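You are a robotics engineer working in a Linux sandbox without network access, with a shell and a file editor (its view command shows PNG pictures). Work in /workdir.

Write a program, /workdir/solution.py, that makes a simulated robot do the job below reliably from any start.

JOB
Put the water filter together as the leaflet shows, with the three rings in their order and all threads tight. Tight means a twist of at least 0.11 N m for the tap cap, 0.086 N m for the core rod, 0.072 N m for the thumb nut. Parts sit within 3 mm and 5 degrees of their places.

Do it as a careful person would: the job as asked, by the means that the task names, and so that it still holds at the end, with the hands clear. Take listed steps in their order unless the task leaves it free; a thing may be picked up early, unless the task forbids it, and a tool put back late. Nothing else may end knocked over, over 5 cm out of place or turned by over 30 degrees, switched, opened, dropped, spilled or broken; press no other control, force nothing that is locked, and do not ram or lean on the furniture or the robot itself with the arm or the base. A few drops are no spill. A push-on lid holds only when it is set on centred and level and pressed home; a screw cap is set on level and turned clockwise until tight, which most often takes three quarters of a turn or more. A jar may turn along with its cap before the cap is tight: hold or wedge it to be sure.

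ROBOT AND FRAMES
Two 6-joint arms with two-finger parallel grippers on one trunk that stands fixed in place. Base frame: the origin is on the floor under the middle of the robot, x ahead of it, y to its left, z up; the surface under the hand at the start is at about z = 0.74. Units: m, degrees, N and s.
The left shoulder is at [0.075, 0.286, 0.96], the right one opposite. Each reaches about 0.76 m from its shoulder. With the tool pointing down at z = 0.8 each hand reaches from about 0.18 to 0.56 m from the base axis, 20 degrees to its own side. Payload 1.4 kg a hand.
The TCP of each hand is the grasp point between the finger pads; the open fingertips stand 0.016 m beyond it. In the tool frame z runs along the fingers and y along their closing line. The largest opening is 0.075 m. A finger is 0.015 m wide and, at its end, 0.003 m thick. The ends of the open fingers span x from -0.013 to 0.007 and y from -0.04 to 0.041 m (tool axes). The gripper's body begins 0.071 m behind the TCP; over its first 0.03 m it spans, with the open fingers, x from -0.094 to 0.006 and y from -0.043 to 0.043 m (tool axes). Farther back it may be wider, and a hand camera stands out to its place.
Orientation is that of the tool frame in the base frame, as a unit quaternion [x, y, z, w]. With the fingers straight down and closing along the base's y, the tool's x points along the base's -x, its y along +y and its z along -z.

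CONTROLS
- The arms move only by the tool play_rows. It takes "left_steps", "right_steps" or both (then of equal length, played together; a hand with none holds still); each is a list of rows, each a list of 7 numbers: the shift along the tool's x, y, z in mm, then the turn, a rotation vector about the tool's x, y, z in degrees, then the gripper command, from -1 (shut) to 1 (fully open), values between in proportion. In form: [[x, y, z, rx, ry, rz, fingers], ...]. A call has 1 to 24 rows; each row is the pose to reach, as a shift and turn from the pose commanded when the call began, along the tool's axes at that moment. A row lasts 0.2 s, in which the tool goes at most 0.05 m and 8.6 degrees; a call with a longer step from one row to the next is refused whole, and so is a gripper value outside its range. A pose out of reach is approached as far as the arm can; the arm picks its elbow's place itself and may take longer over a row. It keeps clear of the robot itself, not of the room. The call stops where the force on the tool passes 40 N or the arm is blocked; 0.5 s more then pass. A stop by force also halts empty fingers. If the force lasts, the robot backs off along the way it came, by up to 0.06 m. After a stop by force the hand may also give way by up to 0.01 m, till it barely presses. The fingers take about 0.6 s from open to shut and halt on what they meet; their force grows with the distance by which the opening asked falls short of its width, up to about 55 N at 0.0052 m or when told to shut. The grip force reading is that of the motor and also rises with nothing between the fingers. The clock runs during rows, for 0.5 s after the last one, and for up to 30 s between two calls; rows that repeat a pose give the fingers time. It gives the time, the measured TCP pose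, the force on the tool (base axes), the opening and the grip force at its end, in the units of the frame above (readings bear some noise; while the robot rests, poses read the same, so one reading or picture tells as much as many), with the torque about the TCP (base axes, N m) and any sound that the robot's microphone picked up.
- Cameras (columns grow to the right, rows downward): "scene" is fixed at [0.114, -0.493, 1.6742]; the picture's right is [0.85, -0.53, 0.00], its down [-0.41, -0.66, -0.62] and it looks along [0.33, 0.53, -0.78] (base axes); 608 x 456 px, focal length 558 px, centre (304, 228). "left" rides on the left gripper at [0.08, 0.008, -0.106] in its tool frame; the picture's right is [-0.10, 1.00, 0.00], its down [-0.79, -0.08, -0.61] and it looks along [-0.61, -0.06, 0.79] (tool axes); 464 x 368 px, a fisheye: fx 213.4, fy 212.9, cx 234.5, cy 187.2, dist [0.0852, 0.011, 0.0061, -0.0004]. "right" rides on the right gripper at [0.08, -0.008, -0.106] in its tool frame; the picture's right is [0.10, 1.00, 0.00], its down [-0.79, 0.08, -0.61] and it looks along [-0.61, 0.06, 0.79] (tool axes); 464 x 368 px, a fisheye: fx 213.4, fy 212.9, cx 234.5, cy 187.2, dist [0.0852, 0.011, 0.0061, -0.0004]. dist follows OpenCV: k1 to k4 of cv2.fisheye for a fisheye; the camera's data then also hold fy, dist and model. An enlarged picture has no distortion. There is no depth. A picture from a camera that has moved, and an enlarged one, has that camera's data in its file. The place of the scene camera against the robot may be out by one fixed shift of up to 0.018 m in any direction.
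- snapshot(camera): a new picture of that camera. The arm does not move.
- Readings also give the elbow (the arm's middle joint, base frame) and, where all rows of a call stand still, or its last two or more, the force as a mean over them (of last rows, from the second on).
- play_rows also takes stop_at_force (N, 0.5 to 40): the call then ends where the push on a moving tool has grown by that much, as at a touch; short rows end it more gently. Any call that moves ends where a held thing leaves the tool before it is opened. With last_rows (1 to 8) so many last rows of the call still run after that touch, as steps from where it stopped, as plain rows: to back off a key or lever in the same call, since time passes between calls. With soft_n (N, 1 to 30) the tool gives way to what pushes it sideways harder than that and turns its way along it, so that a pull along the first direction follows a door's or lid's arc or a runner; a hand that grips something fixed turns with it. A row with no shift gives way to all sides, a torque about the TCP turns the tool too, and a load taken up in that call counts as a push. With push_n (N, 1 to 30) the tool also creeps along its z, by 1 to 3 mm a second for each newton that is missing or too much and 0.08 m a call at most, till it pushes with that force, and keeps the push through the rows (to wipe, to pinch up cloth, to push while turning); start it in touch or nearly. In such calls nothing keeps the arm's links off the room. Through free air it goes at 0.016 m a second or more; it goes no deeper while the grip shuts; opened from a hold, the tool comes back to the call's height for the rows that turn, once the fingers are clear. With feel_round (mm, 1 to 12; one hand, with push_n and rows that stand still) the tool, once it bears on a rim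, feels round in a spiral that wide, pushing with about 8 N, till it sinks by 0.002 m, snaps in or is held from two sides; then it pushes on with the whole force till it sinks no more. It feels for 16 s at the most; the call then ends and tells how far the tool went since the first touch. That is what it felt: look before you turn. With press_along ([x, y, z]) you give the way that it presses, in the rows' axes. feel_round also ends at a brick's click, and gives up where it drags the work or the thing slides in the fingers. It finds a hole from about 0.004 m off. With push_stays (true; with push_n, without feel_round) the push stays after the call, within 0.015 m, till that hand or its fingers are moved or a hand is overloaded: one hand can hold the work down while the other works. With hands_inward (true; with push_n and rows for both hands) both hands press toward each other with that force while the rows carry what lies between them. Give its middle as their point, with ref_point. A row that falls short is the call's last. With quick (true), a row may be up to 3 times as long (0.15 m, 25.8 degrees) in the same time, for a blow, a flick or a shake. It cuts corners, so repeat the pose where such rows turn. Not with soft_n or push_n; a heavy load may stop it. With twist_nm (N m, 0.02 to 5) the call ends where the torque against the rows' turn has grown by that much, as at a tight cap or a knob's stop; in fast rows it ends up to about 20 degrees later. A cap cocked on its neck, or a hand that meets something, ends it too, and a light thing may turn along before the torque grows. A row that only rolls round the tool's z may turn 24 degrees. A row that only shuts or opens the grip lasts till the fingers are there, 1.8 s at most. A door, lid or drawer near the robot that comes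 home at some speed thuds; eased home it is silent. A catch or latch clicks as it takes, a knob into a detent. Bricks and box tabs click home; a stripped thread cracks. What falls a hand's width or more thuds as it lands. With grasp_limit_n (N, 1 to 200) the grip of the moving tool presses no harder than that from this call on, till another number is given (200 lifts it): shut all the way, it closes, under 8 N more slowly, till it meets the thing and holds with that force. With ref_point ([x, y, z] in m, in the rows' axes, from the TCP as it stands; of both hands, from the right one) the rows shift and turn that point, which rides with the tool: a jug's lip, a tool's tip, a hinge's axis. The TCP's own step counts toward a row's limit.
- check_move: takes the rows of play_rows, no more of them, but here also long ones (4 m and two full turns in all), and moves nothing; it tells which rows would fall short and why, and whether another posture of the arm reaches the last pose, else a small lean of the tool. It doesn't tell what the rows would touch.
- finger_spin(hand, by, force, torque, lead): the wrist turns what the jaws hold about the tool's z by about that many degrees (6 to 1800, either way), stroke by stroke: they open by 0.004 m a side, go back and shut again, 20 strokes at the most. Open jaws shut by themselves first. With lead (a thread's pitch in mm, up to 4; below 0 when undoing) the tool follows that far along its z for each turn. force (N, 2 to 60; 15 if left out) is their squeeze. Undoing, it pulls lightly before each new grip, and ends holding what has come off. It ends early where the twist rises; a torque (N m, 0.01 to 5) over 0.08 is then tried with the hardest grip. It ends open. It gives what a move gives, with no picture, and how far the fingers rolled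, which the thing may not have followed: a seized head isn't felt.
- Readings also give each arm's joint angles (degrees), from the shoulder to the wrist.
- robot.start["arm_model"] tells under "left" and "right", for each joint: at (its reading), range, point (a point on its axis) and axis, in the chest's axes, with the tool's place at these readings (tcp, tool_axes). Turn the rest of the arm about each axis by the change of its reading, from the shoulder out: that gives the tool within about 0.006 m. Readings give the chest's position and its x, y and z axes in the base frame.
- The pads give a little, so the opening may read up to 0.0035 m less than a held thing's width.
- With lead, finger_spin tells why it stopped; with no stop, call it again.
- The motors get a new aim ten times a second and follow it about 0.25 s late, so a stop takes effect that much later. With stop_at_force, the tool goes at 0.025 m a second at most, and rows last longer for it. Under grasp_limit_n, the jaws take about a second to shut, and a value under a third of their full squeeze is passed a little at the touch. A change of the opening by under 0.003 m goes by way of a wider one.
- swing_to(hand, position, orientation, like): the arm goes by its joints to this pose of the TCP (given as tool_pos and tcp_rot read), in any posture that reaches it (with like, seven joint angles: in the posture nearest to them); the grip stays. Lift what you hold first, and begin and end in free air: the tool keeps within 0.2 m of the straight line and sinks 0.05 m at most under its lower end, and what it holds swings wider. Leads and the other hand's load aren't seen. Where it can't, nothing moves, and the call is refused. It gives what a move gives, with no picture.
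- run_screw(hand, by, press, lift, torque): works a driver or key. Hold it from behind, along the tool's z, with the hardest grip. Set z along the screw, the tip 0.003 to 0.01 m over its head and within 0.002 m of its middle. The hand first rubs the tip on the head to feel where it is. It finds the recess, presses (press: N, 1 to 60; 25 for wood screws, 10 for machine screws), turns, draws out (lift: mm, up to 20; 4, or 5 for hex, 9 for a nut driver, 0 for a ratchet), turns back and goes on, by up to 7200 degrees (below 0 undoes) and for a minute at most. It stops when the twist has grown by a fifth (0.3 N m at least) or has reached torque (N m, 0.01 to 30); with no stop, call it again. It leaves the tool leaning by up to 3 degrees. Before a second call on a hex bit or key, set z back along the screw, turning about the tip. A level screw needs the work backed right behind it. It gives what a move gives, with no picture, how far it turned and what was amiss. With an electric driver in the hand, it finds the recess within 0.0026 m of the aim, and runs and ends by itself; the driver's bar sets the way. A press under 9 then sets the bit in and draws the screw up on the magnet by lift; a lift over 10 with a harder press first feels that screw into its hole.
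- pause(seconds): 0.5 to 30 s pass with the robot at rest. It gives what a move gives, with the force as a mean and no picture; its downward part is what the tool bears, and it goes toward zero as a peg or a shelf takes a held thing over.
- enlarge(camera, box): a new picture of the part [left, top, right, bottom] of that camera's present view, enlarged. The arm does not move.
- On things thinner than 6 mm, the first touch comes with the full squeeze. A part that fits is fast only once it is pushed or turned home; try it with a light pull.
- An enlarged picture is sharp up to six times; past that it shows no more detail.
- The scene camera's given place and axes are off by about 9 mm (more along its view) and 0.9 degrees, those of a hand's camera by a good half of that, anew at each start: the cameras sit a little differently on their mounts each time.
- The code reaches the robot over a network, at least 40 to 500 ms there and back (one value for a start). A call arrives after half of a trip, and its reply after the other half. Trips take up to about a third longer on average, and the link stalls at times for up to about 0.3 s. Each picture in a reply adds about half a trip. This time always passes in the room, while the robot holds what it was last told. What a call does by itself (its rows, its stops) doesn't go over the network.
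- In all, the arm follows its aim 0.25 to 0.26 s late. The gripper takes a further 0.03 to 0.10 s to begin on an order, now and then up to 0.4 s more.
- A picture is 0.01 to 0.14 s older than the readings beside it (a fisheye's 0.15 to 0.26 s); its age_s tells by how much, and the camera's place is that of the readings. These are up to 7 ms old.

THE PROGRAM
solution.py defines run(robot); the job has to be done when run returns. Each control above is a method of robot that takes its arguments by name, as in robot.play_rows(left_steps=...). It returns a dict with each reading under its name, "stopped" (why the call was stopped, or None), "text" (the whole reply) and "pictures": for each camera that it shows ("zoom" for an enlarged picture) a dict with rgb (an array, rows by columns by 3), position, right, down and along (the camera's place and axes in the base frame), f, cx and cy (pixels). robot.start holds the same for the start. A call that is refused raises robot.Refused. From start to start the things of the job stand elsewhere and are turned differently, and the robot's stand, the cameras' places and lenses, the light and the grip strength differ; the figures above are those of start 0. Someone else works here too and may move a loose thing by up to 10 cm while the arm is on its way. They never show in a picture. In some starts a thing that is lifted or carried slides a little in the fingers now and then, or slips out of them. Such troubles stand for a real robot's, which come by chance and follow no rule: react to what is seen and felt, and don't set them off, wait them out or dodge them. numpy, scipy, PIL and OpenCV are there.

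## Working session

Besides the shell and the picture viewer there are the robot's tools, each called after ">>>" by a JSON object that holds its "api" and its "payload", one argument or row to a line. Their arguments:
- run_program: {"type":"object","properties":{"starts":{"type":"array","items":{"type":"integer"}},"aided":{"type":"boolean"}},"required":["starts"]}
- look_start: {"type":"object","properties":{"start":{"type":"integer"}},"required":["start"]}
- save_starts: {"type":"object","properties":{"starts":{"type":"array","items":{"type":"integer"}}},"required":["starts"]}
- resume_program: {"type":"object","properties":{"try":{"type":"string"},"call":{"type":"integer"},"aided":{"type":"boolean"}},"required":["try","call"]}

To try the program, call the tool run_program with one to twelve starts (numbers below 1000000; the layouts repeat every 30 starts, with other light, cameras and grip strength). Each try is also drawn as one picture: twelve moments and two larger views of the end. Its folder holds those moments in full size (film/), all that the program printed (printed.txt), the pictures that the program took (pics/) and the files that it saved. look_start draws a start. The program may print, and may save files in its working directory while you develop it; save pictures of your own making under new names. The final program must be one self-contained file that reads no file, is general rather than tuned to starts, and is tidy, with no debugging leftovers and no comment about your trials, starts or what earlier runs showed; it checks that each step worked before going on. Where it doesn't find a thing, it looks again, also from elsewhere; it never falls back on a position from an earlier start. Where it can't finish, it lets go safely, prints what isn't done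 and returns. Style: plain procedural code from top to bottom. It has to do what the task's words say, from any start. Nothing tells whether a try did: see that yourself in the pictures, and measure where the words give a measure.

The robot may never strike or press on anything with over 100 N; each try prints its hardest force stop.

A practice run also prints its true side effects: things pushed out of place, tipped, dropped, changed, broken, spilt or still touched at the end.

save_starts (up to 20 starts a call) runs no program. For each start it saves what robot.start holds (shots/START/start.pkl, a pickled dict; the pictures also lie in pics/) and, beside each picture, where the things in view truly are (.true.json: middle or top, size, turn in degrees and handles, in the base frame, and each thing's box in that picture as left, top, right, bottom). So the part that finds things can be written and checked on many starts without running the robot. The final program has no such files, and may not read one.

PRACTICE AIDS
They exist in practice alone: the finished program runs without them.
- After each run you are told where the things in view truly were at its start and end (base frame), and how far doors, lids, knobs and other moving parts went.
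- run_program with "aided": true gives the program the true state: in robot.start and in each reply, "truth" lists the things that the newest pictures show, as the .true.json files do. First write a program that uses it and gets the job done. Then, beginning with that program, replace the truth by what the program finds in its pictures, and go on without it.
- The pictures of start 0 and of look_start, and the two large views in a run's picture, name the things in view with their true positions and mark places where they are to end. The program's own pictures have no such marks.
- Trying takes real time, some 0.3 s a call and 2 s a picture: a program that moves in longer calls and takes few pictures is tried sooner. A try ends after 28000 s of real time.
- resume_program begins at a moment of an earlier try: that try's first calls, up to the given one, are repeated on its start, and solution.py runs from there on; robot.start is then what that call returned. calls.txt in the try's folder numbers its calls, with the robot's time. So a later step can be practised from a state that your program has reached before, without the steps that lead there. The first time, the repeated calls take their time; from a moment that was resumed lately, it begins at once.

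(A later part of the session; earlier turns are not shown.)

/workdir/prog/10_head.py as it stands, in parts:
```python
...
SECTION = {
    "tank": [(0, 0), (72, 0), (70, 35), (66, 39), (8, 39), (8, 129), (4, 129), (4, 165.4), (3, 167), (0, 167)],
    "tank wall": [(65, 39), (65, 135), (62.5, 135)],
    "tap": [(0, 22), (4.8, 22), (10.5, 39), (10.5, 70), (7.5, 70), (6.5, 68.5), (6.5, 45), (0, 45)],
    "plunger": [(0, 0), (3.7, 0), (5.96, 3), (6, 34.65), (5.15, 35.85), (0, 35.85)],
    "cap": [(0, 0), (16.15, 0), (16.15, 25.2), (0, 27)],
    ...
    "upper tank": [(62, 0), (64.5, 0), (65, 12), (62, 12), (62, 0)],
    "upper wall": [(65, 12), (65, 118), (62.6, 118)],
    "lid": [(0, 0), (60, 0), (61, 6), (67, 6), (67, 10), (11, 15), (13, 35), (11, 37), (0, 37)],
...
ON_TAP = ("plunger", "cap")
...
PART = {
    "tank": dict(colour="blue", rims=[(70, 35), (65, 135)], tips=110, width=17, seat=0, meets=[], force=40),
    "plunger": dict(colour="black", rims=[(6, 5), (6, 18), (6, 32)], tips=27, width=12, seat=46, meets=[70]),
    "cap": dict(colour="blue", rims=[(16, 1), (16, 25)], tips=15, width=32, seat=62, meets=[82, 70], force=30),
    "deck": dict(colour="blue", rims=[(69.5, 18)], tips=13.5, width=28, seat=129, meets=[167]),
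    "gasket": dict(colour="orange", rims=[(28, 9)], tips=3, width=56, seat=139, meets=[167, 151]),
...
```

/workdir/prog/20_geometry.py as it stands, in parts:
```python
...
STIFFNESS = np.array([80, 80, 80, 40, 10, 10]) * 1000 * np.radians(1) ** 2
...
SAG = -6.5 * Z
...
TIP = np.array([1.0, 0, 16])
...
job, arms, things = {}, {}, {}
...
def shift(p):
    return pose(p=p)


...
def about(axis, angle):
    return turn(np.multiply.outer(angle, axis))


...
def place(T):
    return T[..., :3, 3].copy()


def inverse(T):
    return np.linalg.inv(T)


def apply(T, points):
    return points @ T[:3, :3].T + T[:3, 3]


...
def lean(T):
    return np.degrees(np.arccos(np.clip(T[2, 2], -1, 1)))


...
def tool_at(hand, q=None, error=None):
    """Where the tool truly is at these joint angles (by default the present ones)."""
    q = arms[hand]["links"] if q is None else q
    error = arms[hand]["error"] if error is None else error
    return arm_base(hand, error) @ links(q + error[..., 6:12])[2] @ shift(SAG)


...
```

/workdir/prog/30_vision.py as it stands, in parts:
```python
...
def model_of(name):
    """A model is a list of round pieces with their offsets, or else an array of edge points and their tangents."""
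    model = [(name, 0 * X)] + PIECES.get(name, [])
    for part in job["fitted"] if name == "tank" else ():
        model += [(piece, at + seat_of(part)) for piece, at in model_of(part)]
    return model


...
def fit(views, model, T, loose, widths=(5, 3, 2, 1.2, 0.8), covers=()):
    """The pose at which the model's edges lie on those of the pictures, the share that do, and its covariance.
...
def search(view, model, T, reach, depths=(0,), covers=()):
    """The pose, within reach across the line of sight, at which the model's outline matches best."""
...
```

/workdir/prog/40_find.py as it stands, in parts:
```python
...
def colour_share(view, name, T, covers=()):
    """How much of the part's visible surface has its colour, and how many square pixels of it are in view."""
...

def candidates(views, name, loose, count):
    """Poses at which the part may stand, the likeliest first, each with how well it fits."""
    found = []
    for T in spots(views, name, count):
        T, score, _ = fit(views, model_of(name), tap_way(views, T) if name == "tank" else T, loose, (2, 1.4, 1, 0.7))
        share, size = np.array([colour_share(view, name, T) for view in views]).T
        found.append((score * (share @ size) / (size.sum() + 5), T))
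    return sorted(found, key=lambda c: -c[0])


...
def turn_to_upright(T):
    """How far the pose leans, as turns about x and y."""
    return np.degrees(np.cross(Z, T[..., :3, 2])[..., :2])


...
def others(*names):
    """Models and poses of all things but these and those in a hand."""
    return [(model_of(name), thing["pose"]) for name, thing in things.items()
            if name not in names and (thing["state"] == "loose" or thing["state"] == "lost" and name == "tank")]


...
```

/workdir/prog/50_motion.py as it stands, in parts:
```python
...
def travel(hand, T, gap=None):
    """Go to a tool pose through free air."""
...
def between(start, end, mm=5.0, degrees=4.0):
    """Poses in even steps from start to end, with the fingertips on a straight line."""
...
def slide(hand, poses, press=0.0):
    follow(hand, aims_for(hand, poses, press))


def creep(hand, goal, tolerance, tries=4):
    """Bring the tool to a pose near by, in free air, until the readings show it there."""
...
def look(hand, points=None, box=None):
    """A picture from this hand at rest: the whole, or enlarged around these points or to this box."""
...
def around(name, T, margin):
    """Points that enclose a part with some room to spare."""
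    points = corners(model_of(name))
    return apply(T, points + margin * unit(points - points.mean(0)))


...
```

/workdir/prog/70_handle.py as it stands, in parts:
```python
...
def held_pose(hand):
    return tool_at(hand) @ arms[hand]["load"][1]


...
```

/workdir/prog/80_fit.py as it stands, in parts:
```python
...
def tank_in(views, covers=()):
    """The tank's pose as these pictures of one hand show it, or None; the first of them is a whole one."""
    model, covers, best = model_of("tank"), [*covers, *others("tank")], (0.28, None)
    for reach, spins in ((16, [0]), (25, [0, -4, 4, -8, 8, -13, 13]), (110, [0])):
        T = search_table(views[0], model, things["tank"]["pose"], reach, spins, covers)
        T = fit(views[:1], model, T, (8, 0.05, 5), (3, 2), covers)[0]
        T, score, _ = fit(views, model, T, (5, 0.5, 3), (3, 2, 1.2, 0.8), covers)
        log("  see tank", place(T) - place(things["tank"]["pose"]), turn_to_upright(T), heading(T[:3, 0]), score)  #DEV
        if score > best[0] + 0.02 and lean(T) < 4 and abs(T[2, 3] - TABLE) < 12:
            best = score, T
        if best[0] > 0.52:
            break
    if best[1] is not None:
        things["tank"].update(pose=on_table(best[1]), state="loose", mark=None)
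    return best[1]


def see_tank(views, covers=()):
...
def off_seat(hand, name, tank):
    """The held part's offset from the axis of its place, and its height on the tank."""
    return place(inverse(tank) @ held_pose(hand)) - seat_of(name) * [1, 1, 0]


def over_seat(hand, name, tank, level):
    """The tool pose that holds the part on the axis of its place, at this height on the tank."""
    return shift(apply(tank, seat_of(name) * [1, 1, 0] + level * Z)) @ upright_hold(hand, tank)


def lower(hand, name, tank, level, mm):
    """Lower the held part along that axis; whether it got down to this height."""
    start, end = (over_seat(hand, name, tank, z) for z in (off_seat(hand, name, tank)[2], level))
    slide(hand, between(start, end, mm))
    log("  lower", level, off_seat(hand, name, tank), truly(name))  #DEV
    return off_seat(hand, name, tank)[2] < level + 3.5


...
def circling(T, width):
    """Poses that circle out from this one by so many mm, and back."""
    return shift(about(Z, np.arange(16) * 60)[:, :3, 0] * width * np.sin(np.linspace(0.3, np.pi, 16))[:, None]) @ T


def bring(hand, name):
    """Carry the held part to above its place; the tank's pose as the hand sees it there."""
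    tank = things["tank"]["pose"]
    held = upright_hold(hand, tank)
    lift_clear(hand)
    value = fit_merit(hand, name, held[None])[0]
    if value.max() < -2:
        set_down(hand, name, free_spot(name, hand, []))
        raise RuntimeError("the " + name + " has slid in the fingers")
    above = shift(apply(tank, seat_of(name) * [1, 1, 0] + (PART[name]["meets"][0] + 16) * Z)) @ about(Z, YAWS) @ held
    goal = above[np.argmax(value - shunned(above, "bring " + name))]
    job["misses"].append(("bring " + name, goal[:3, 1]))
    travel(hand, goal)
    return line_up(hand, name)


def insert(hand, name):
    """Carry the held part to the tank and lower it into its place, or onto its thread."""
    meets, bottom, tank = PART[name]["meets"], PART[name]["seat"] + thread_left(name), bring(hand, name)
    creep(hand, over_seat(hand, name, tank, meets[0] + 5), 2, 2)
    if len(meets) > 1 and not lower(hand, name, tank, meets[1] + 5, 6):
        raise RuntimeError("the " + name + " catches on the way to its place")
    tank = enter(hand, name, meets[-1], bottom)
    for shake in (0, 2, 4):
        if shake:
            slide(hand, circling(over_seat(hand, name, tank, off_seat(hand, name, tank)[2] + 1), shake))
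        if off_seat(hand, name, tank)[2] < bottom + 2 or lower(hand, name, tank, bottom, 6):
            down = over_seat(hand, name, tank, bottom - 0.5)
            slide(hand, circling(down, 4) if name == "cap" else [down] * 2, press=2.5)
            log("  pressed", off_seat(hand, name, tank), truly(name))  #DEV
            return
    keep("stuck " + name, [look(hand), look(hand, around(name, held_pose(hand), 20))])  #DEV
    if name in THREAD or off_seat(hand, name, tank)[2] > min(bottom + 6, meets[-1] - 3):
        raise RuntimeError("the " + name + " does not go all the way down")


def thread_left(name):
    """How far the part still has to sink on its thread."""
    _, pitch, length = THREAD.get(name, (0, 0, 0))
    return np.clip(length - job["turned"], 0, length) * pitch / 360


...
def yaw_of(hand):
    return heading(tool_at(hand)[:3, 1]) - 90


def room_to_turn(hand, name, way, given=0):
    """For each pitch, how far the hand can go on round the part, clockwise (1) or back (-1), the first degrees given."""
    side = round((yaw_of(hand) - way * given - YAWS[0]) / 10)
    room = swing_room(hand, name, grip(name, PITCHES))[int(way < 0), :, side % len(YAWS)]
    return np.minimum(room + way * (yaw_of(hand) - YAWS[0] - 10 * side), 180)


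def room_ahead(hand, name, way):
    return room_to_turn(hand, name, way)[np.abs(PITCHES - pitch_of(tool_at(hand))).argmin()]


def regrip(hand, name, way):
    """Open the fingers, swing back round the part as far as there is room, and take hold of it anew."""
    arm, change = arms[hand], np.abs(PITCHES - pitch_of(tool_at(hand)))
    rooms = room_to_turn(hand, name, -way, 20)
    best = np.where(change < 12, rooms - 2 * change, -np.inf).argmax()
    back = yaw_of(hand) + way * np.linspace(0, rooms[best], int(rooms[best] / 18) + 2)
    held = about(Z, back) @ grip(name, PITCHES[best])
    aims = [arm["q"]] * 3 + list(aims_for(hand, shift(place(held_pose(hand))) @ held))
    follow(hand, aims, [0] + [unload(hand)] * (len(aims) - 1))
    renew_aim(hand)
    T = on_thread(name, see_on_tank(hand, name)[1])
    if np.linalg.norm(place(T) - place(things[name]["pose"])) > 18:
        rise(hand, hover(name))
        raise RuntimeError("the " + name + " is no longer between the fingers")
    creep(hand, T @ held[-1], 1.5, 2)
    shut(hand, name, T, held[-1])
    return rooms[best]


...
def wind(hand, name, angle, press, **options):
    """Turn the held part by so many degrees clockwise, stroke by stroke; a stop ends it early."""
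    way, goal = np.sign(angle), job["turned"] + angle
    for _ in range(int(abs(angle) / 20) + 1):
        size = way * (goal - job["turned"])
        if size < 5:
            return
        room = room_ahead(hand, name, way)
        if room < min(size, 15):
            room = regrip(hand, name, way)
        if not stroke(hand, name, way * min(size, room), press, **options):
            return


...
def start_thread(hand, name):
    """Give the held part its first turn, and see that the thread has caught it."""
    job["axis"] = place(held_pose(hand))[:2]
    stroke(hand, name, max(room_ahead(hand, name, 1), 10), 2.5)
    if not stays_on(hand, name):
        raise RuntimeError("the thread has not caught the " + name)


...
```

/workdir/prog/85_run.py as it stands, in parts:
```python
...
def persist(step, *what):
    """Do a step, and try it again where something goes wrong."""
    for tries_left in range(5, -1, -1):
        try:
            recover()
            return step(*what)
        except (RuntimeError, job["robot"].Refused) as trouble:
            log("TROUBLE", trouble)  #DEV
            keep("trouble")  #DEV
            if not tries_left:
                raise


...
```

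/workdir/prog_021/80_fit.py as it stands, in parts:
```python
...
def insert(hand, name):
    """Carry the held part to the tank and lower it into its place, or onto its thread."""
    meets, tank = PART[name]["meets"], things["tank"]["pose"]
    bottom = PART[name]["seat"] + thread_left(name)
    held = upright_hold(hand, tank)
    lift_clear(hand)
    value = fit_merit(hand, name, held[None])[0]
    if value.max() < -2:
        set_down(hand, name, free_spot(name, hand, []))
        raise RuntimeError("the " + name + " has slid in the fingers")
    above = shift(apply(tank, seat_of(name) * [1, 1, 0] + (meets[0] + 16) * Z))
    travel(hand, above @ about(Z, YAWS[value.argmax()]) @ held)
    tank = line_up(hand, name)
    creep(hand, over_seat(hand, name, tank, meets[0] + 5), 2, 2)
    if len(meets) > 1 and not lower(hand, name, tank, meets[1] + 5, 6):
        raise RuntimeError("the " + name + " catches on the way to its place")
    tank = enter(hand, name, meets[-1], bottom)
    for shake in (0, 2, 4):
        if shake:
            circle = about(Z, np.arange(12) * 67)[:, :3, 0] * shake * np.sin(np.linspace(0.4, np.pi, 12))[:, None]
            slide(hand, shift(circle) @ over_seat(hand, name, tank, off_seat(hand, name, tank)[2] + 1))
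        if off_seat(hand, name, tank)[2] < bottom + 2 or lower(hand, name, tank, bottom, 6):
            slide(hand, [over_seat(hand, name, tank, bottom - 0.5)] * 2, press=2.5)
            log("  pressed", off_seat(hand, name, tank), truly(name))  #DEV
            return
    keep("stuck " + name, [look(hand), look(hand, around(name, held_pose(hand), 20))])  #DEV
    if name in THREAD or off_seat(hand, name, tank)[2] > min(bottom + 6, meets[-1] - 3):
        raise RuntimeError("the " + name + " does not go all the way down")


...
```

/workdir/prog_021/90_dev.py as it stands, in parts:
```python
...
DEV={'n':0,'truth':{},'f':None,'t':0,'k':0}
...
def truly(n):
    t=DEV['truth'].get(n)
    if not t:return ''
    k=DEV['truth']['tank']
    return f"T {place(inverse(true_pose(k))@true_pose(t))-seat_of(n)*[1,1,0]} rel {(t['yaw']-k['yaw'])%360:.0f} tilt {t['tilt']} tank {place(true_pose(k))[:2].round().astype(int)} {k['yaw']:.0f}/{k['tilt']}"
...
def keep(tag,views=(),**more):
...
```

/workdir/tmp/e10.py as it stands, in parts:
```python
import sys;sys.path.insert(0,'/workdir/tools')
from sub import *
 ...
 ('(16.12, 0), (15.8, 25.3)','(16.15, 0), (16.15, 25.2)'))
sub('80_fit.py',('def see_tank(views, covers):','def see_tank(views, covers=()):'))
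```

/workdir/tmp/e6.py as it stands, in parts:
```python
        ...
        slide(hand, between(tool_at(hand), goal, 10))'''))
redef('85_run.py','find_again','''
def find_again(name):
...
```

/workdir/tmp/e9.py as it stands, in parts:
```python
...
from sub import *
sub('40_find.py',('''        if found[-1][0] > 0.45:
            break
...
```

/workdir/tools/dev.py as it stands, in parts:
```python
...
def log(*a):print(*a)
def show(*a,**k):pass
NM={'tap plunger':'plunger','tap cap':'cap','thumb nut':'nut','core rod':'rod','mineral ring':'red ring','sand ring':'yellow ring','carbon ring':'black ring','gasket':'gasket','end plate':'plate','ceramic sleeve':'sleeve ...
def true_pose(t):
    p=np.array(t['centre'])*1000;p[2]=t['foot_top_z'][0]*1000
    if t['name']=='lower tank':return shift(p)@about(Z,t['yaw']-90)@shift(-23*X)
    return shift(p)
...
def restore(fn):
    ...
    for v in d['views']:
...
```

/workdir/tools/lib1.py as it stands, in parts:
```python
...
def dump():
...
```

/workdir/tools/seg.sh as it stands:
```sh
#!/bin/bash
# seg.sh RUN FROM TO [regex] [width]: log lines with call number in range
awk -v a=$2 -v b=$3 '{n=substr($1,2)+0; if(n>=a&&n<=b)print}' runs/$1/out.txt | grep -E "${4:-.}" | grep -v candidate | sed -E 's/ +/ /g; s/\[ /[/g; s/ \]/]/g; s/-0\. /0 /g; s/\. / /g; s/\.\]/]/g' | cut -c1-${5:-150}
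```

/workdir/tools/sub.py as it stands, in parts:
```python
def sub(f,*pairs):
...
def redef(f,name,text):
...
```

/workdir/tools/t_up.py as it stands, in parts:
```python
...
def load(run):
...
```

```bash
cd /workdir && cat tools/t_sec.py; cat tools/bias.py; cat tools/t_see2.py; sed -n 60,141p prog/20_geometry.py
```

```text
# bias of in-hand fit against truth for candidate sections
from dev import *
import dev
def cases(n,runs='runs/02[12]_*',first=True):
    out=[]
    for r in sorted(glob.glob(runs)):
        for f in sorted(glob.glob(r+f"/k*_line_{n.replace(' ','_')}.pkl"))[:1 if first else 2]:
            d=restore(f);t=d['truth'][n];k=true_pose(d['truth']['tank']);tp=true_pose(t);tp[2,3]+=radius(n)*np.radians(t['tilt'])
            out.append((f,d['views'][1],d['T'],d['tank'],d['tank']@inverse(k)@tp,t['tilt']))
    return out
def test(n,C,sec=None,loose=(3,3,.01),widths=(5,3,2,1.2,.8)):
    if sec:SECTION[n]=sec
    R=[]
    for f,v,T0,tank,Tt,tilt in C:
        T,s,_=fit([v],model_of(n),Tt,loose,widths);fw=unit((place(T)-place(v['pose']))*[1,1,0]);B=np.array([fw,np.cross(Z,fw),Z])
        R.append([*B@(place(T)-place(Tt)),*np.degrees(B@T[:3,2])[:2],s])
    R=np.array(R);return R
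if __name__=='__main__':
    C=cases('cap');print([c[-1] for c in C])
    for sec in [None]+[[(0,0),(r0,0),(r1,z1),(r2,z2),(0,z3)] for r0,r1,z1,r2,z2,z3 in [(16.1,15.8,24,14.5,25.8,26.5),(16.1,15.8,23.5,14,26,26.3),(16.1,15.8,24.5,14,26,26),(15.9,15.9,24,14,26,26),(16,16,24,14,26,26),(16,15.7,24.3,13,26,26.5)]]+[[(0,0),(16.1,0),(15.7,z),(0,26.3)] for z in (24.4,24.8)]:
        R=test('cap',C,sec);print(sec,'\n  ',R.mean(0),R.std(0))
    v=C[-1][1];im=C[-3][1]['rgb'];mont([cv2.resize(np.clip(c[1]['rgb'][180:450,100:380]*1.7,0,255).astype(np.uint8),None,fx=2,fy=2,interpolation=cv2.INTER_CUBIC) for c in (C[-3],C[-8])],2)
from dev import *
import re,collections
D=collections.defaultdict(list)
def vec(l,k):return np.array(re.findall(r'\[([^\]]*)\]',l)[k].split(),float)
for r in sorted(sum([glob.glob('runs/'+a) for a in sys.argv[1:]],[])):
    L=[l for l in open(r+'/out.txt') if l[0]=='[' and '##' not in l];P={int(os.path.basename(f)[1:5]):f for f in glob.glob(r+'/k*_line_*.pkl')}
    for i,l in enumerate(L):
        if ' above ' in l and ' T ' in l and ' lower ' in L[i+1]:
            n=int(l[1:].split()[0]);f=P[max(k for k in P if k<=n)];d=pickle.load(open(f,'rb'));name=os.path.basename(f)[11:-4]
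            if np.abs(vec(l,2)[:2]).max()>20:continue
            fw=unit(d['tank'][:3,:3].T@(place(d['T'])-place(d['views'][0]['pose']))*[1,1,0]);B=np.array([fw,np.cross(Z,fw),Z]);lv=float(L[i+1].split('lower')[1].split()[0])
            D[name].append([*B@(vec(l,2)-vec(l,1)),*(B@vec(l,1))[:2],*(B@(vec(L[i+1],1)-vec(l,1)))[:2],vec(L[i+1],1)[2]<lv+3.5,'(0, 0)' in l])
np.set_printoptions(precision=1)
print('true-believed mean/std | believed above (first tries) | drift in lower | success')
for n,A in D.items():
    A=np.array(A);k=A[:,8]>0;print(n,len(A),A[:,:3].mean(0),A[:,:3].std(0),'|',A[k,3:5].mean(0),A[k,3:5].std(0),'|',A[:,5:7].mean(0),A[:,5:7].std(0),'|',round(A[:,7].mean(),2))
from dev import *
import random,dev
from multiprocessing import Pool
L=[];dev.log=lambda *a:L.append(a);dev.keep=lambda *a,**k:0
def one(f):
    d=restore(f);n=os.path.basename(f)[6:-4].split('_',1)[-1].replace('_',' ');views=d['views'];covers=[(model_of(n),d['T'])];things.pop(n,0)
    rg=np.random.default_rng(len(f)+int(os.path.basename(f)[1:5]));out=[]
    for mag,sp in ((0,0),(8,2),(20,6),(70,2)):
        a=rg.uniform(0,360);things['tank']['pose']=shift(mag*about(Z,a)[:3,0])@on_table(d['tank'])@about(Z,rg.normal()*sp);L.clear()
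        t=time.process_time();p=seat_of(n)*[1,1,0]+PART[n]['meets'][-1]*Z
        try:T=see_tank(views,covers);e=np.linalg.norm(apply(T,p)-apply(d['tank'],p))
        except RuntimeError:e=-1
        out.append((e,max(l[-1] for l in L),len(L),time.process_time()-t))
    return f,n,np.array(out)
if __name__=='__main__':
    fs=[f for f in sorted(glob.glob('runs/021_*/k*_line_*.pkl')+glob.glob('runs/021_*/k*_done_*.pkl'))];random.seed(2);random.shuffle(fs)
    R=Pool(2).map(one,fs[:130]);A=np.array([r[2] for r in R]);e=A[...,0]
    print('ok',((e>=0)&(e<2)).mean(0),'lost',(e<0).mean(0),'time',A[...,3].mean(0))
    for f,n,a in R:
        if ((a[:3,0]<0)|(a[:3,0]>2)).any():print(f[5:],a[:,0],a[:,1])
    print([(n,round(a[3,0]),round(a[3,1],2)) for f,n,a in R if a[3,0]>2 or a[3,0]<0])
    return np.degrees(v).reshape(T.shape[:-2] + (3,))


def place(T):
    return T[..., :3, 3].copy()


def inverse(T):
    return np.linalg.inv(T)


def apply(T, points):
    return points @ T[:3, :3].T + T[:3, 3]


def heading(v):
    return np.degrees(np.arctan2(v[..., 1], v[..., 0]))


def lean(T):
    return np.degrees(np.arccos(np.clip(T[2, 2], -1, 1)))


def pitch_of(T):
    """How far a tool's fingers lean away from its camera."""
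    return np.degrees(np.arcsin(-T[2, 0]))


def on_table(T):
    return shift([*place(T)[:2], TABLE]) @ about(Z, heading(T[:3, 0]))


def links(q):
    """Poses of the elbow, the wrist and the tool in the arm's own frame."""
    q = np.moveaxis(q, -1, 0)
    elbow = about(Z, q[0]) @ shift(20 * X) @ about(Y, q[1]) @ shift(264 * Z)
    wrist = elbow @ about(Y, q[2] - 90) @ shift([245, 0, 60])
    hand = wrist @ about(Y, q[3]) @ shift(74 * X) @ about(Z, q[4]) @ about(X, q[5])
    return elbow, wrist, hand @ shift([166.3, 0, -44]) @ about(Y, 90)


def solve_arm(T):
    """Joint angles for a tool pose in the arm's own frame; out of reach they lie beyond the limits."""
    w = place(T @ shift([-44, 0, -166.3]))
    swing = heading(w)
    T = about(Z, -swing) @ T @ about(Y, -90)
    pitch = np.arctan2(-T[..., 2, 0], T[..., 0, 0])
    side = np.degrees(np.arcsin(np.clip(T[..., 1, 0], -1, 1)))
    rest = about(Z, -side) @ about(Y, -np.degrees(pitch)) @ T
    out, up = np.hypot(w[..., 0], w[..., 1]) - 20 - 74 * np.cos(pitch), w[..., 2] + 74 * np.sin(pitch)
    upper, fore = 264, np.hypot(245, 60)
    bend = np.arccos(np.clip((out ** 2 + up ** 2 - upper ** 2 - fore ** 2) / (2 * upper * fore), -1, 1))
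    shoulder = np.degrees(np.arctan2(out, up) - np.arctan2(fore * np.sin(bend), upper + fore * np.cos(bend)))
    elbow = np.degrees(bend + np.arctan2(60, 245))
    roll = np.degrees(np.arctan2(rest[..., 2, 1], rest[..., 1, 1]))
    return np.stack([swing, shoulder, elbow, np.degrees(pitch) - shoulder - elbow + 90, side, roll], -1)


def joint_room(q):
    return np.minimum(q - LOWEST, HIGHEST - q).min(-1)


def arm_base(hand, error):
    """An arm's error is the shift and turn of its base, six joint offsets and the turn of its camera."""
    return arms[hand]["base"] @ shift(error[..., :3]) @ turn(error[..., 3:6])


def tool_at(hand, q=None, error=None):
    """Where the tool truly is at these joint angles (by default the present ones)."""
    q = arms[hand]["links"] if q is None else q
    error = arms[hand]["error"] if error is None else error
    return arm_base(hand, error) @ links(q + error[..., 6:12])[2] @ shift(SAG)


def camera_at(hand, q=None, error=None):
    error = arms[hand]["error"] if error is None else error
    return tool_at(hand, q, error) @ shift(TIP) @ turn(error[..., 12:]) @ shift(-TIP) @ arms[hand]["mount"]


def joints_for(hand, T):
    error = arms[hand]["error"]
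    return solve_arm(inverse(arm_base(hand, error)) @ T @ shift(-SAG)) - error[6:12]
```

```bash
cd /workdir && cat > tools/t_hand.py <<'E'
from dev import *
import re,dev
from multiprocessing import Pool
def cases(pat):
    out=[]
    for r in sorted(glob.glob(pat)):
        L=[l for l in open(r+'/out.txt') if l[0]=='['];prev=None
        for l in L:
            n=int(l[1:].split()[0])
            if '  shut ' in l:prev=None
            if '  line up ' in l:
                fs=glob.glob(r+f'/k{n:04d}_line_*.pkl')
                if not fs:continue
                out.append((fs[0],prev,np.array(re.findall(r'\[([^\]]*)\]',l)[1].split(),float)));prev=fs[0]
    return out
def setup(c):
    f,prev,delta=c;name=os.path.basename(f)[11:-4].replace('_',' ')
    if prev:
        p=pickle.load(open(prev,'rb'))
    d=restore(f);hand=d['views'][0]['hand']
    known=tool_at(hand)@p['arms'][hand]['load'][1] if prev else shift(place(d['T'])-delta)
    t=d['truth'][name];k=true_pose(d['truth']['tank']);mid=apply(d['tank']@inverse(k),np.array(t['centre'])*1000)
    return d,name,hand,known,mid,t['tilt']
def err(d,name,T,mid,tilt):
    e=apply(T,max(z for _,z in SECTION['upper wall' if name=='upper tank' else name])/2*Z)-mid
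    return [np.linalg.norm(e[:2]),e[2],lean(inverse(d['tank'])@T)-tilt]
def one(c):
    d,name,hand,known,mid,tilt=setup(c);v=d['views'][1];m=model_of(name);R=[]
    tips=tool_at(hand)@shift(TIP)
    def add(T,s):R.append([*err(d,name,T,mid,tilt),s,lean(inverse(known)@T),np.linalg.norm(place(T)-place(known))])
    add(*fit([v],m,known,(1.5,1,.01),(3,2,1.2,.8))[:2])
    st=search(v,m,known,10,(-6,0,6))
    add(*fit([v],m,st,(3,3,.01))[:2])
    add(*fit([v],m,st,(3,1,.01),(3,2,1.2,.8))[:2])
    T=fit([v],m,st,(3,.1,.01),(5,3))[0];add(*fit([v],m,T,(3,2,.01),(3,2,1.2,.8))[:2])
    for a in(-10,10):
        st=search(v,m,tips@about(Y,a)@inverse(tips)@known,10,(-6,0,6));add(*fit([v],m,st,(3,3,.01))[:2])
    return c[0],name,c[1] is not None,tilt,np.array(R)
if __name__=='__main__':
    C=cases('runs/02[12]_*');print(len(C));t=time.time()
    R=Pool(2).map(one,C);pickle.dump(R,open('tmp/hand.pkl','wb'));print(time.time()-t)
E
cd /workdir && timeout 560 python tools/t_hand.py
```

```text
567
37.82953119277954
```

```bash
cd /workdir && cat > tmp/a.py <<'E'
import pickle,numpy as np,collections
np.set_printoptions(precision=2,suppress=True,linewidth=200)
R=pickle.load(open('tmp/hand.pkl','rb'))
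D=collections.defaultdict(list)
for f,n,again,tilt,A in R:
    if A[:,0].min()<10:D[n,again].append(A)
for k in sorted(D):
    A=np.array(D[k]);print(k,len(A),'xy med',np.median(A[:,:4,0],0),'>2:',(A[:,:4,0]>2).sum(0),'tilt>3:',(abs(A[:,:4,2])>3).sum(0),'score',np.median(A[:,:4,3],0))
print('large true tilt');print([(f[5:-4],t) for f,n,a,t,A in R if t>5])
E
python tmp/a.py
```

```text
('black ring', False) 16 xy med [1.06 1.09 1.1  1.1 ] >2: [5 3 3 3] tilt>3: [0 0 0 0] score [0.66 0.66 0.66 0.66]
('black ring', True) 18 xy med [1.19 1.42 1.42 1.41] >2: [4 4 4 4] tilt>3: [0 0 0 0] score [0.34 0.65 0.65 0.65]
('cap', False) 21 xy med [1.27 1.3  1.14 1.14] >2: [1 1 2 2] tilt>3: [0 0 0 0] score [0.61 0.61 0.6  0.61]
('cap', True) 64 xy med [1.56 1.22 1.28 1.31] >2: [16  2  4  3] tilt>3: [2 0 2 2] score [0.55 0.61 0.62 0.62]
('deck', False) 19 xy med [0.38 0.38 0.46 0.38] >2: [0 0 0 0] tilt>3: [0 0 0 0] score [0.77 0.77 0.77 0.77]
('deck', True) 20 xy med [0.74 0.66 0.67 0.66] >2: [0 0 0 0] tilt>3: [0 0 0 0] score [0.69 0.77 0.77 0.77]
('gasket', False) 17 xy med [0.62 0.62 0.62 0.62] >2: [0 0 0 0] tilt>3: [0 0 0 0] score [0.92 0.92 0.92 0.92]
('gasket', True) 23 xy med [0.72 0.59 0.62 0.59] >2: [7 0 1 1] tilt>3: [1 0 1 1] score [0.91 0.94 0.93 0.93]
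('lid', False) 15 xy med [1.54 1.53 1.54 1.53] >2: [3 2 2 2] tilt>3: [0 0 0 0] score [0.68 0.69 0.68 0.68]
('lid', True) 15 xy med [1.72 1.46 1.46 1.46] >2: [5 4 4 4] tilt>3: [1 0 0 0] score [0.6  0.69 0.69 0.69]
('nut', False) 15 xy med [1.28 1.28 1.28 1.22] >2: [3 3 4 3] tilt>3: [0 0 0 0] score [0.66 0.69 0.69 0.69]
('nut', True) 31 xy med [1.27 1.1  1.07 1.08] >2: [5 2 2 2] tilt>3: [0 0 0 0] score [0.55 0.69 0.69 0.69]
('plate', False) 15 xy med [1.7 1.7 1.7 1.7] >2: [3 2 2 2] tilt>3: [0 0 0 0] score [0.9  0.91 0.91 0.91]
('plate', True) 24 xy med [1.57 1.36 1.36 1.37] >2: [10  3  3  3] tilt>3: [0 0 0 0] score [0.86 0.9  0.9  0.91]
('plunger', False) 23 xy med [0.78 0.79 0.77 0.77] >2: [0 0 0 0] tilt>3: [0 0 0 0] score [0.74 0.75 0.74 0.75]
('plunger', True) 45 xy med [1.14 1.02 0.99 1.01] >2: [8 6 7 6] tilt>3: [6 6 5 6] score [0.35 0.74 0.74 0.74]
('red ring', False) 17 xy med [1.01 1.3  1.3  1.3 ] >2: [2 2 2 2] tilt>3: [0 0 0 0] score [0.68 0.7  0.7  0.7 ]
('red ring', True) 18 xy med [1.61 1.35 1.35 1.35] >2: [5 2 2 2] tilt>3: [0 0 0 0] score [0.65 0.7  0.7  0.7 ]
('rod', False) 17 xy med [1.23 1.09 1.02 1.13] >2: [0 0 0 0] tilt>3: [0 0 0 0] score [0.72 0.71 0.69 0.72]
('rod', True) 35 xy med [1.28 1.08 0.98 1.03] >2: [10  5  6  4] tilt>3: [3 0 0 0] score [0.58 0.67 0.66 0.69]
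('sleeve', False) 16 xy med [0.69 0.69 0.69 0.69] >2: [4 4 4 4] tilt>3: [0 0 0 0] score [0.81 0.82 0.82 0.82]
('sleeve', True) 16 xy med [1.72 0.73 0.73 0.73] >2: [6 1 1 1] tilt>3: [0 0 0 0] score [0.58 0.83 0.83 0.83]
('upper tank', False) 14 xy med [3.61 2.58 3.03 2.58] >2: [12  8  9  8] tilt>3: [0 0 0 0] score [0.51 0.69 0.66 0.69]
('upper tank', True) 16 xy med [1.27 1.22 1.78 1.05] >2: [6 5 7 4] tilt>3: [0 0 0 0] score [0.52 0.6  0.6  0.6 ]
('yellow ring', False) 16 xy med [1.34 1.34 1.34 1.34] >2: [3 3 3 3] tilt>3: [0 0 0 0] score [0.74 0.74 0.74 0.74]
('yellow ring', True) 18 xy med [1.05 0.9  0.9  0.9 ] >2: [7 2 2 2] tilt>3: [0 0 0 0] score [0.65 0.73 0.73 0.73]
large true tilt
[('021_start5/k0126_line_plunger', 12), ('021_start9/k0288_line_gasket', 6), ('022_start36/k0094_line_plunger', 15), ('022_start36/k0111_line_plunger', 8), ('022_start36/k0116_line_plunger', 7), ('022_start36/k0133_line_plunger', 6), ('022_start47/k0115_line_cap', 7)]
```

```bash
cd /workdir && cat > tmp/a.py <<'E'
import pickle,numpy as np,collections
np.set_printoptions(precision=2,suppress=True,linewidth=200)
R=pickle.load(open('tmp/hand.pkl','rb'))
D=collections.defaultdict(list)
for f,n,again,tilt,A in R:
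    if again:D[n].append(A[1,4:])
    if A[:,0].min()<10 and (abs(A[1,2])>3 or A[1,3]<.5 or A[1,4]>5) and n!='upper tank':
        print(f[5:-4],again,tilt,' | '.join(f'{a[0]:.1f} {a[2]:.0f} s{a[3]:.2f} d{a[4]:.0f}' for a in A))
for n in D:print(n,np.percentile(D[n],[25,50,75],axis=0).T.ravel())
E
python tmp/a.py
```

```text
021_start10/k0071_line_plunger True 1 1.4 -0 s0.18 d1 | 7.8 2 s0.45 d3 | 10.2 -0 s0.47 d1 | 10.3 -0 s0.47 d1 | 4.2 9 s0.20 d10 | 5.9 5 s0.51 d5
021_start14/k0100_line_plunger True 2 1.3 -2 s0.26 d1 | 1.4 -1 s0.46 d1 | 0.4 -2 s0.50 d0 | 1.1 -1 s0.47 d1 | 0.9 7 s0.38 d9 | 2.2 9 s0.21 d11
021_start16/k0620_line_nut True 0 1.7 1 s0.10 d1 | 2.6 1 s0.49 d1 | 2.5 1 s0.50 d1 | 2.4 1 s0.50 d1 | 11.2 6 s0.20 d6 | 4.4 9 s0.35 d9
021_start4/k0102_line_plunger True 1 0.3 -1 s0.34 d0 | 0.5 2 s0.32 d3 | 0.7 1 s0.32 d2 | 0.5 1 s0.33 d2 | 0.4 1 s0.58 d2 | 1.1 10 s0.31 d11
021_start5/k0117_line_plunger True 1 2.4 0 s0.24 d1 | 1.8 8 s0.41 d9 | 2.7 1 s0.30 d2 | 3.5 4 s0.27 d4 | 2.9 2 s0.52 d3 | 1.6 9 s0.42 d10
021_start5/k0126_line_plunger True 12 2.4 -12 s0.20 d1 | 0.8 -12 s0.59 d0 | 0.8 -12 s0.60 d0 | 0.8 -12 s0.59 d0 | 1.1 3 s0.45 d15 | 1.9 -6 s0.60 d6
021_start6/k0080_line_plunger False 1 0.5 1 s0.58 d2 | 0.4 0 s0.34 d1 | 0.5 -0 s0.35 d1 | 0.5 0 s0.34 d1 | 0.7 9 s0.38 d10 | 8.7 5 s0.39 d6
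021_start6/k0083_line_plunger True 1 2.7 -0 s0.25 d1 | 2.5 -0 s0.34 d1 | 2.7 -0 s0.34 d0 | 2.6 -0 s0.34 d1 | 2.6 10 s0.43 d11 | 2.1 7 s0.28 d8
021_start9/k0288_line_gasket True 6 6.0 -6 s0.36 d0 | 0.6 -0 s0.94 d5 | 2.6 -3 s0.42 d3 | 2.6 -3 s0.42 d3 | 8.0 -2 s0.20 d5 | 5.5 5 s0.34 d10
022_start32/k0276_line_rod True 2 4.4 -1 s0.46 d1 | 6.9 1 s0.49 d3 | 4.7 -1 s0.45 d1 | 5.6 -0 s0.45 d1 | 2.1 -0 s0.61 d3 | 10.5 9 s0.52 d10
022_start36/k0094_line_plunger True 15 1.8 -14 s0.28 d1 | 5.8 -8 s0.53 d7 | 9.6 -14 s0.38 d1 | 8.5 -12 s0.42 d3 | 0.6 -1 s0.75 d14 | 5.0 -9 s0.50 d6
022_start36/k0111_line_plunger True 8 2.3 -7 s0.63 d1 | 1.7 -7 s0.66 d2 | 2.0 -7 s0.65 d2 | 1.7 -7 s0.66 d2 | 0.6 -2 s0.74 d7 | 6.7 -0 s0.40 d7
022_start36/k0116_line_plunger True 7 1.2 -6 s0.57 d1 | 3.9 -5 s0.52 d1 | 3.2 -6 s0.50 d1 | 3.8 -6 s0.51 d1 | 1.0 -1 s0.74 d5 | 8.4 2 s0.36 d9
022_start36/k0133_line_plunger True 6 3.6 -4 s0.48 d1 | 3.9 -4 s0.48 d1 | 3.6 -4 s0.48 d1 | 3.6 -4 s0.48 d1 | 1.1 -0 s0.72 d6 | 3.8 8 s0.49 d13
022_start44/k0154_line_cap True 1 0.9 -1 s0.56 d0 | 2.6 1 s0.31 d2 | 1.2 -0 s0.55 d1 | 4.7 0 s0.42 d1 | 1.0 3 s0.48 d4 | 3.3 9 s0.23 d10
022_start47/k0098_line_cap True 5 2.1 -2 s0.61 d3 | 0.3 -0 s0.47 d5 | 2.4 -3 s0.42 d3 | 1.5 -3 s0.53 d2 | 2.1 6 s0.33 d11 | 2.3 2 s0.37 d8
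022_start47/k0102_line_cap True 1 2.1 -0 s0.62 d1 | 0.7 0 s0.48 d1 | 2.2 -0 s0.62 d1 | 2.1 -0 s0.62 d1 | 4.2 6 s0.39 d8 | 1.6 6 s0.29 d7
022_start47/k0106_line_cap True 1 2.0 1 s0.63 d2 | 1.2 -0 s0.42 d1 | 2.0 1 s0.63 d2 | 2.0 1 s0.63 d2 | 1.2 9 s0.38 d10 | 8.8 6 s0.35 d8
022_start47/k0115_line_cap True 7 0.8 -5 s0.38 d0 | 0.4 -3 s0.49 d5 | 0.9 -4 s0.47 d3 | 0.7 -3 s0.49 d4 | 5.1 5 s0.25 d11 | 0.4 0 s0.51 d8
022_start47/k0610_line_nut True 0 0.8 1 s0.62 d0 | 1.2 3 s0.47 d2 | 0.9 1 s0.63 d0 | 0.8 1 s0.62 d0 | 3.6 8 s0.37 d7 | 1.5 2 s0.41 d3
022_start48/k0099_line_cap False 1 1.7 0 s0.56 d1 | 0.4 2 s0.48 d3 | 1.8 0 s0.57 d1 | 1.8 0 s0.57 d2 | 0.5 3 s0.45 d4 | 6.2 9 s0.23 d10
plunger [0.1  0.14 0.77 0.15 3.45 6.66]
cap [0.53 0.69 1.81 0.55 1.25 6.  ]
deck [0.01 0.02 0.03 0.03 0.05 6.49]
gasket [0.04 0.06 0.1  0.12 0.21 6.36]
rod [0.13 0.33 0.89 0.49 1.76 6.25]
red ring [0.02 0.03 0.04 0.05 0.12 6.48]
yellow ring [0.03 0.05 0.06 0.11 0.2  6.44]
black ring [0.03 0.04 0.05 0.09 3.24 6.37]
sleeve [0.02 0.02 0.03 0.04 2.93 6.45]
plate [0.02 0.02 0.05 0.04 0.15 6.44]
nut [0.05 0.28 1.02 0.17 1.34 6.63]
upper tank [0.1  0.15 0.22 0.29 5.5  6.59]
lid [0.02 0.03 0.05 0.03 0.09 6.5 ]
```

```bash
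cd /workdir && python - <<'E'
s=open('tools/t_hand.py').read()
s=s.replace("    d=restore(f);hand","    SAG[:]=0 if '/021_' in f else S0\n    d=restore(f);hand").replace("def cases","S0=SAG.copy()\ndef cases",1)
a=s.index("    add(*fit([v],m,known");b=s.index("    return c[0]")
s=s[:a]+'''    add(*fit([v],m,known,(2,2,.01),(3,2,1.2,.8))[:2])
    for a in(0,-6,6,-13,13,-22,22):
        st=search(v,m,tips@about(Y,a)@inverse(tips)@known,10,(-6,0,6));add(*fit([v],m,st,(3,3,.01))[:2]);add(*fit([v],m,st,(3,3,.01),(3,2,1.2,.8))[:2])
'''+s[b:]
open('tools/t_hand.py','w').write(s)
E
grep -n "^SAG" prog/*.py; timeout 560 python tools/t_hand.py; cat > tmp/a.py <<'E'
import pickle,numpy as np,collections
np.set_printoptions(precision=2,suppress=True,linewidth=200)
R=[r for r in pickle.load(open('tmp/hand.pkl','rb')) if r[4][:,0].min()<10]
for tag,idx in (('tight',[0]),('old0',[1]),('wide',[0,1,3,5,7,9,11,13]),('narrow',[0,2,4,6,8,10,12,14]),('all',range(15))):
  for pa,pd in ((0,0),(.005,.005),(.01,.01)) if len(idx)>1 else ((0,0),):
    E=[];bad=[]
    for f,n,again,tilt,A in R:
        B=A[list(idx)];a=B[np.argmax(B[:,3]-pa*B[:,4]-pd*B[:,5])];E.append(a)
        if n!='upper tank' and (abs(a[2])>3 or a[0]>3.5):bad.append(f'{f[5:-4]} {a}')
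    E=np.array(E);print(tag,pa,pd,E[:,0].mean().round(3),(E[:,0]>3.5).sum(),(abs(E[:,2])>3).sum())
    if tag=='wide' and pa==.005:print(*bad,sep='\n')
E
python tmp/a.py
```

```text
prog/20_geometry.py:10:SAG = -6.5 * Z
567
87.57875156402588
tight 0 0 1.262 14 7
old0 0 0 1.268 13 4
wide 0 0 1.221 7 1
wide 0.005 0.005 1.218 7 1
021_start5/k0126_line_plunger [ 1.58  1.63 -6.52  0.61  5.68  9.23]
021_start5/k0672_line_nut [ 3.93 -0.4  -0.44  0.7   0.84  1.35]
wide 0.01 0.01 1.217 7 1
narrow 0 0 1.233 8 3
narrow 0.005 0.005 1.22 8 2
narrow 0.01 0.01 1.222 8 2
all 0 0 1.217 7 1
all 0.005 0.005 1.215 7 1
all 0.01 0.01 1.214 7 1
```

```bash
cd /workdir && bash tools/seg.sh 022_start47 86 122 'above|lower|pressed|pull|stroke|TROUBLE|seen' 150 | cut -c1-150 | head -40
```

```text
[87 119] lower 75 [-0.7 0.1 76.2] T [-2.5 0.3 74] rel 183 tilt 1 tank [440 -79] -10/0
[89 119] seen [-1.7 0.8 75.6] T [-2.5 0.3 74] rel 183 tilt 1 tank [440 -79] -10/0
[90 121] above (0, 0) [-0.7 -0.2 71.6] T [-1.3 -0.5 70] rel 183 tilt 2 tank [440 -79] -10/0
[91 122] lower 67.5 [-0.5 1 70.5] T [-0.5 0.6 67] rel 183 tilt 5 tank [440 -79] -10/0
[92 123] lower 68.0 [0.1 1.2 70.3] T [-0.5 0.6 67] rel 183 tilt 5 tank [440 -79] -10/0
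[93 127] pressed [0.2 1.5 70.1] T [-0.5 0.6 67] rel 183 tilt 5 tank [440 -79] -10/0
[94 129] stroke 49.62 True 0.1 [0 0] [-0.9 1.6 -0.3] 33 T [-0.7 1.6 67] rel 133 tilt 5 tank [440 -79] -10/0
[98 130] seen [-0.6 0.7 76.9] T [-0.9 2.6 75] rel 133 tilt 5 tank [440 -79] -10/0
[98 130] pull 9.13 [1.6 0 8.6] T [-0.9 2.6 75] rel 133 tilt 5 tank [440 -79] -10/0
[98 130] TROUBLE the thread has not caught the cap
[102 136] seen [-1.5 -1.3 101] T [-3.3 -0.9 100] rel 193 tilt 1 tank [440 -79] -10/0
[104 139] lower 75 [-0.1 0.8 75.2] T [-0.9 2.6 74] rel 193 tilt 1 tank [440 -79] -10/0
[106 139] seen [-2.7 2.2 74] T [-0.9 2.6 74] rel 193 tilt 1 tank [440 -79] -10/0
[109 143] above (0, 0) [-0.1 0.2 71.8] T [-0.5 0.6 69] rel 192 tilt 10 tank [440 -79] -10/0
[110 144] lower 67.5 [-1 1.2 68.6] T [-0.5 0.6 67] rel 192 tilt 7 tank [441 -79] -10/0
[111 148] pressed [-0.7 1.3 68.1] T [-0.5 0.6 66] rel 192 tilt 7 tank [441 -79] -10/0
[112 149] stroke 9.62 True 0.03 [0 0] [-0.3 0.5 -0.1] 29 T [-0.5 0.6 66] rel 182 tilt 7 tank [441 -79] -10/0
[115 150] seen [0.3 -0.5 70.6] T [-0.4 1.1 69] rel 183 tilt 7 tank [440 -78] -11/1
[115 150] pull 2.62 [-1.6 1.2 3.3] T [-0.4 1.1 69] rel 183 tilt 7 tank [440 -78] -11/1
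[122 160] stroke 58.55 True 0.06 [3.5 1] [-2.5 0.3 -0.3] 28 T [0.8 0.3 68] rel 135 tilt 0 tank [439 -79] -11/0
```

```bash
cd /workdir && cp -r prog prog_022 && cat > tmp/e.py <<'E'
import sys;sys.path.insert(0,'/workdir/tools')
from sub import *
# 1 tap
sub('40_find.py',('def candidates(views','''def tap_score(views, T, covers=()):
    """How well the pictures show the tap where this pose of the tank has it."""
    base, _, tap, *fitted = model_of("tank")
    return fit(views, [tap], T, (1.5, 0.01, 0.01), (1.5, 1), [*covers, ([base, *fitted], T)])[1]


def candidates(views'''),
('''        share, size = np.array([colour_share(view, name, T) for view in views]).T
''','''        if name == "tank" and tap_score(views, T) < 0.33:
            score /= 2
        share, size = np.array([colour_share(view, name, T) for view in views]).T
'''))
sub('80_fit.py',('''        log("  see tank"''','''        if len(job["fitted"]) < len(ON_TAP) and not job["turned"]:
            score = min(score, tap_score(views, T, covers))
        log("  see tank"'''))
# 2 in hand
redef('80_fit.py','line_up','''
def see_in_hand(view, hand, name):
    """The held part's pose as the picture shows it, and how well; it may have slid or swung in the fingers."""
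    model, known, tips = model_of(name), held_pose(hand), tool_at(hand) @ shift(TIP)
    found = [fit([view], model, known, (2, 2, 0.01), (3, 2, 1.2, 0.8))]
    for swung in tips @ about(Y, np.array([0, -6, 6, -13, 13, -22, 22])) @ inverse(tips) @ known:
        found.append(fit([view], model, search(view, model, swung, 10, (-6, 0, 6)), (3, 3, 0.01)))
    moved = [lean(inverse(known) @ T) + np.linalg.norm(place(T) - place(known)) for T, _, _ in found]
    return found[np.argmax([score - change / 200 for (_, score, _), change in zip(found, moved)])][:2]


def line_up(hand, name):
    """Look at the held part and at its place together; the tank's pose as this hand sees it."""
    close = around(name, held_pose(hand), 8)
    views = [look(hand), look(hand, np.vstack([close, close - 25 * Z]))]
    T, score = see_in_hand(views[1], hand, name)
    log("  line up", name, "in hand", place(T) - place(held_pose(hand)), turn_to_upright(T), score)  #DEV
    if score < 0.3:
        keep("unseen " + name, views)  #DEV
        raise RuntimeError("the " + name + " is not seen in the fingers")
    arms[hand]["load"] = (name, inverse(tool_at(hand)) @ T)
    tank = see_tank(views, [(model_of(name), T)])
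    log("  seen", off_seat(hand, name, tank), truly(name))  #DEV
    keep("line " + name, views, T=T, tank=tank)  #DEV
    return tank
''')
# 3 enter
redef('80_fit.py','enter','''
def skid(hand):
    """How far the soft arm lets the held part skid sideways for each mm by which something holds it up."""
    arm = arms[hand]
    at = place(tool_at(hand, arm["links"] + np.eye(7, 6)) @ arm["load"][1])
    per_degree = at[:6] - at[6]
    give = per_degree[:, 2] / STIFFNESS @ per_degree
    return give / give[2] - Z


def enter(hand, name, mouth, bottom):
    """Line the held part up with the narrow place at this height and lead it in.

    Where it catches, try anew, each time a little farther aside."""
    for _ in range(8):
        tank = line_up(hand, name)
        tries = things[name]["tries"] = things[name].get("tries", -1) + 1
        aside = about(Z, yaw_of(hand) + 137.5 * tries)[:3, 0] * 0.9 * max(tries % 12 - 1, 0) ** 0.5
        aim = shift(aside - skid(hand)) @ tank
        creep(hand, over_seat(hand, name, aim, mouth + 3), 1.0, 4)
        log("  above", "(0, 0)" * (tries < 2) or tries, off_seat(hand, name, tank), truly(name), "skid", *skid(hand)[:2])  #DEV
        if lower(hand, name, aim, max(mouth - 7, bottom - 0.5), 2.5):
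            return tank
        keep("stuck " + name, [look(hand, around(name, held_pose(hand), 15))])  #DEV
        slide(hand, between(tool_at(hand), over_seat(hand, name, tank, mouth + 5), 3))
    raise RuntimeError("the " + name + " does not go into its place")
''')
sub('80_fit.py',('''    travel(hand, goal)
    return line_up(hand, name)
''','''    travel(hand, goal)
    tank = line_up(hand, name)
    job["misses"].pop()
    return tank
'''),
('''            down = over_seat(hand, name, tank, bottom - 0.5)
            slide(hand, circling(down, 4) if name == "cap" else [down] * 2, press=2.5)
''','''            slide(hand, [over_seat(hand, name, tank, bottom - 0.5)] * 2, press=2.5)
'''),
('''    """Give the held part its first turn, and see that the thread has caught it."""
''','''    """Settle the held part level on its thread, give it its first turn, and see that the thread has caught it."""
    down = over_seat(hand, name, line_up(hand, name), PART[name]["seat"] + thread_left(name) - 0.5)
    slide(hand, [*between(tool_at(hand), down, 2, 2), *circling(down, 3)], press=2.5)
    log("  settled", off_seat(hand, name, things["tank"]["pose"]), truly(name))  #DEV
'''),
('''def room_ahead(hand, name, way):
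    return room_to_turn(hand, name, way)[''','''def room_ahead(hand, name, way, given=0):
    return room_to_turn(hand, name, way, given)['''),
('''    best = np.where(change < 12, rooms - 2 * change, -np.inf).argmax()
''','''    best = np.where(change < 12, rooms + room_to_turn(hand, name, way) - 2 * change, -np.inf).argmax()
'''),
('''    return rooms[best]
''',''),
('''            room = regrip(hand, name, way)
''','''            regrip(hand, name, way)
            room = room_ahead(hand, name, way, 20)
'''))
sub('85_run.py',('range(5, -1, -1)','range(7, -1, -1)'))
E
python tmp/e.py && cat > tools/t_tap.py <<'E'
from dev import *
import dev
from multiprocessing import Pool
dev.log=lambda *a:0
def one(f):
    d=restore(f);n=os.path.basename(f)[11:-4];things.pop(n,0)
    return tap_score(d['views'],d['tank'],[(model_of(n),d['T'])]+others('tank')),f[5:]
R=sorted(Pool(2).map(one,[f for p in('line_plunger','line_cap','done_plunger') for f in glob.glob(f'runs/022_*/k*_{p}.pkl')]));print(len(R),R[:8],R[len(R)//2])
E
python tools/t_tap.py; cat tools/t_map3.py | head -30
```

```text
102 [(np.float64(0.12654619532925643), '022_start41/k0105_done_plunger.pkl'), (np.float64(0.12672482528083606), '022_start41/k0094_line_plunger.pkl'), (np.float64(0.14706797402658753), '022_start41/k0108_done_plunger.pkl'), (np.float64(0.18247892074110153), '022_start41/k0091_line_plunger.pkl'), (np.float64(0.35990156069294155), '022_start42/k0131_line_cap.pkl'), (np.float64(0.4019865979304082), '022_start48/k0134_line_cap.pkl'), (np.float64(0.40260826277179224), '022_start43/k0134_line_cap.pkl'), (np.float64(0.4078020070491871), '022_start44/k0154_line_cap.pkl')] (np.float64(0.7129505262367944), '022_start37/k0104_line_cap.pkl')
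from dev import *
import dev
dev.log=lambda *a:0
from multiprocessing import Pool
def one(run):
    m=restore(run+'/k*_mapped.pkl');old={n:place(t['pose']) for n,t in things.items() if t['state']=='loose'};d=restore(run+'/k*_survey.pkl');t=time.process_time();map_table(d['views']);t=time.process_time()-t
    E=np.array([place(t['pose'])-place(true_pose(m['truth'][n])) for n,t in things.items()]);O=np.array([p-place(true_pose(m['truth'][n])) for n,p in old.items()])
    return f"{run[5:]} n {len(things)} {t:.0f}s mean {E.mean(0)} max dev {np.abs(E-E.mean(0)).max(0)} old {O.mean(0)} {np.abs(O-O.mean(0)).max(0)}"
if __name__=='__main__':
    np.set_printoptions(precision=1);print(*Pool(2).map(one,sorted(sum([glob.glob('runs/'+a) for a in sys.argv[1:]],[]))),sep='\n')
```

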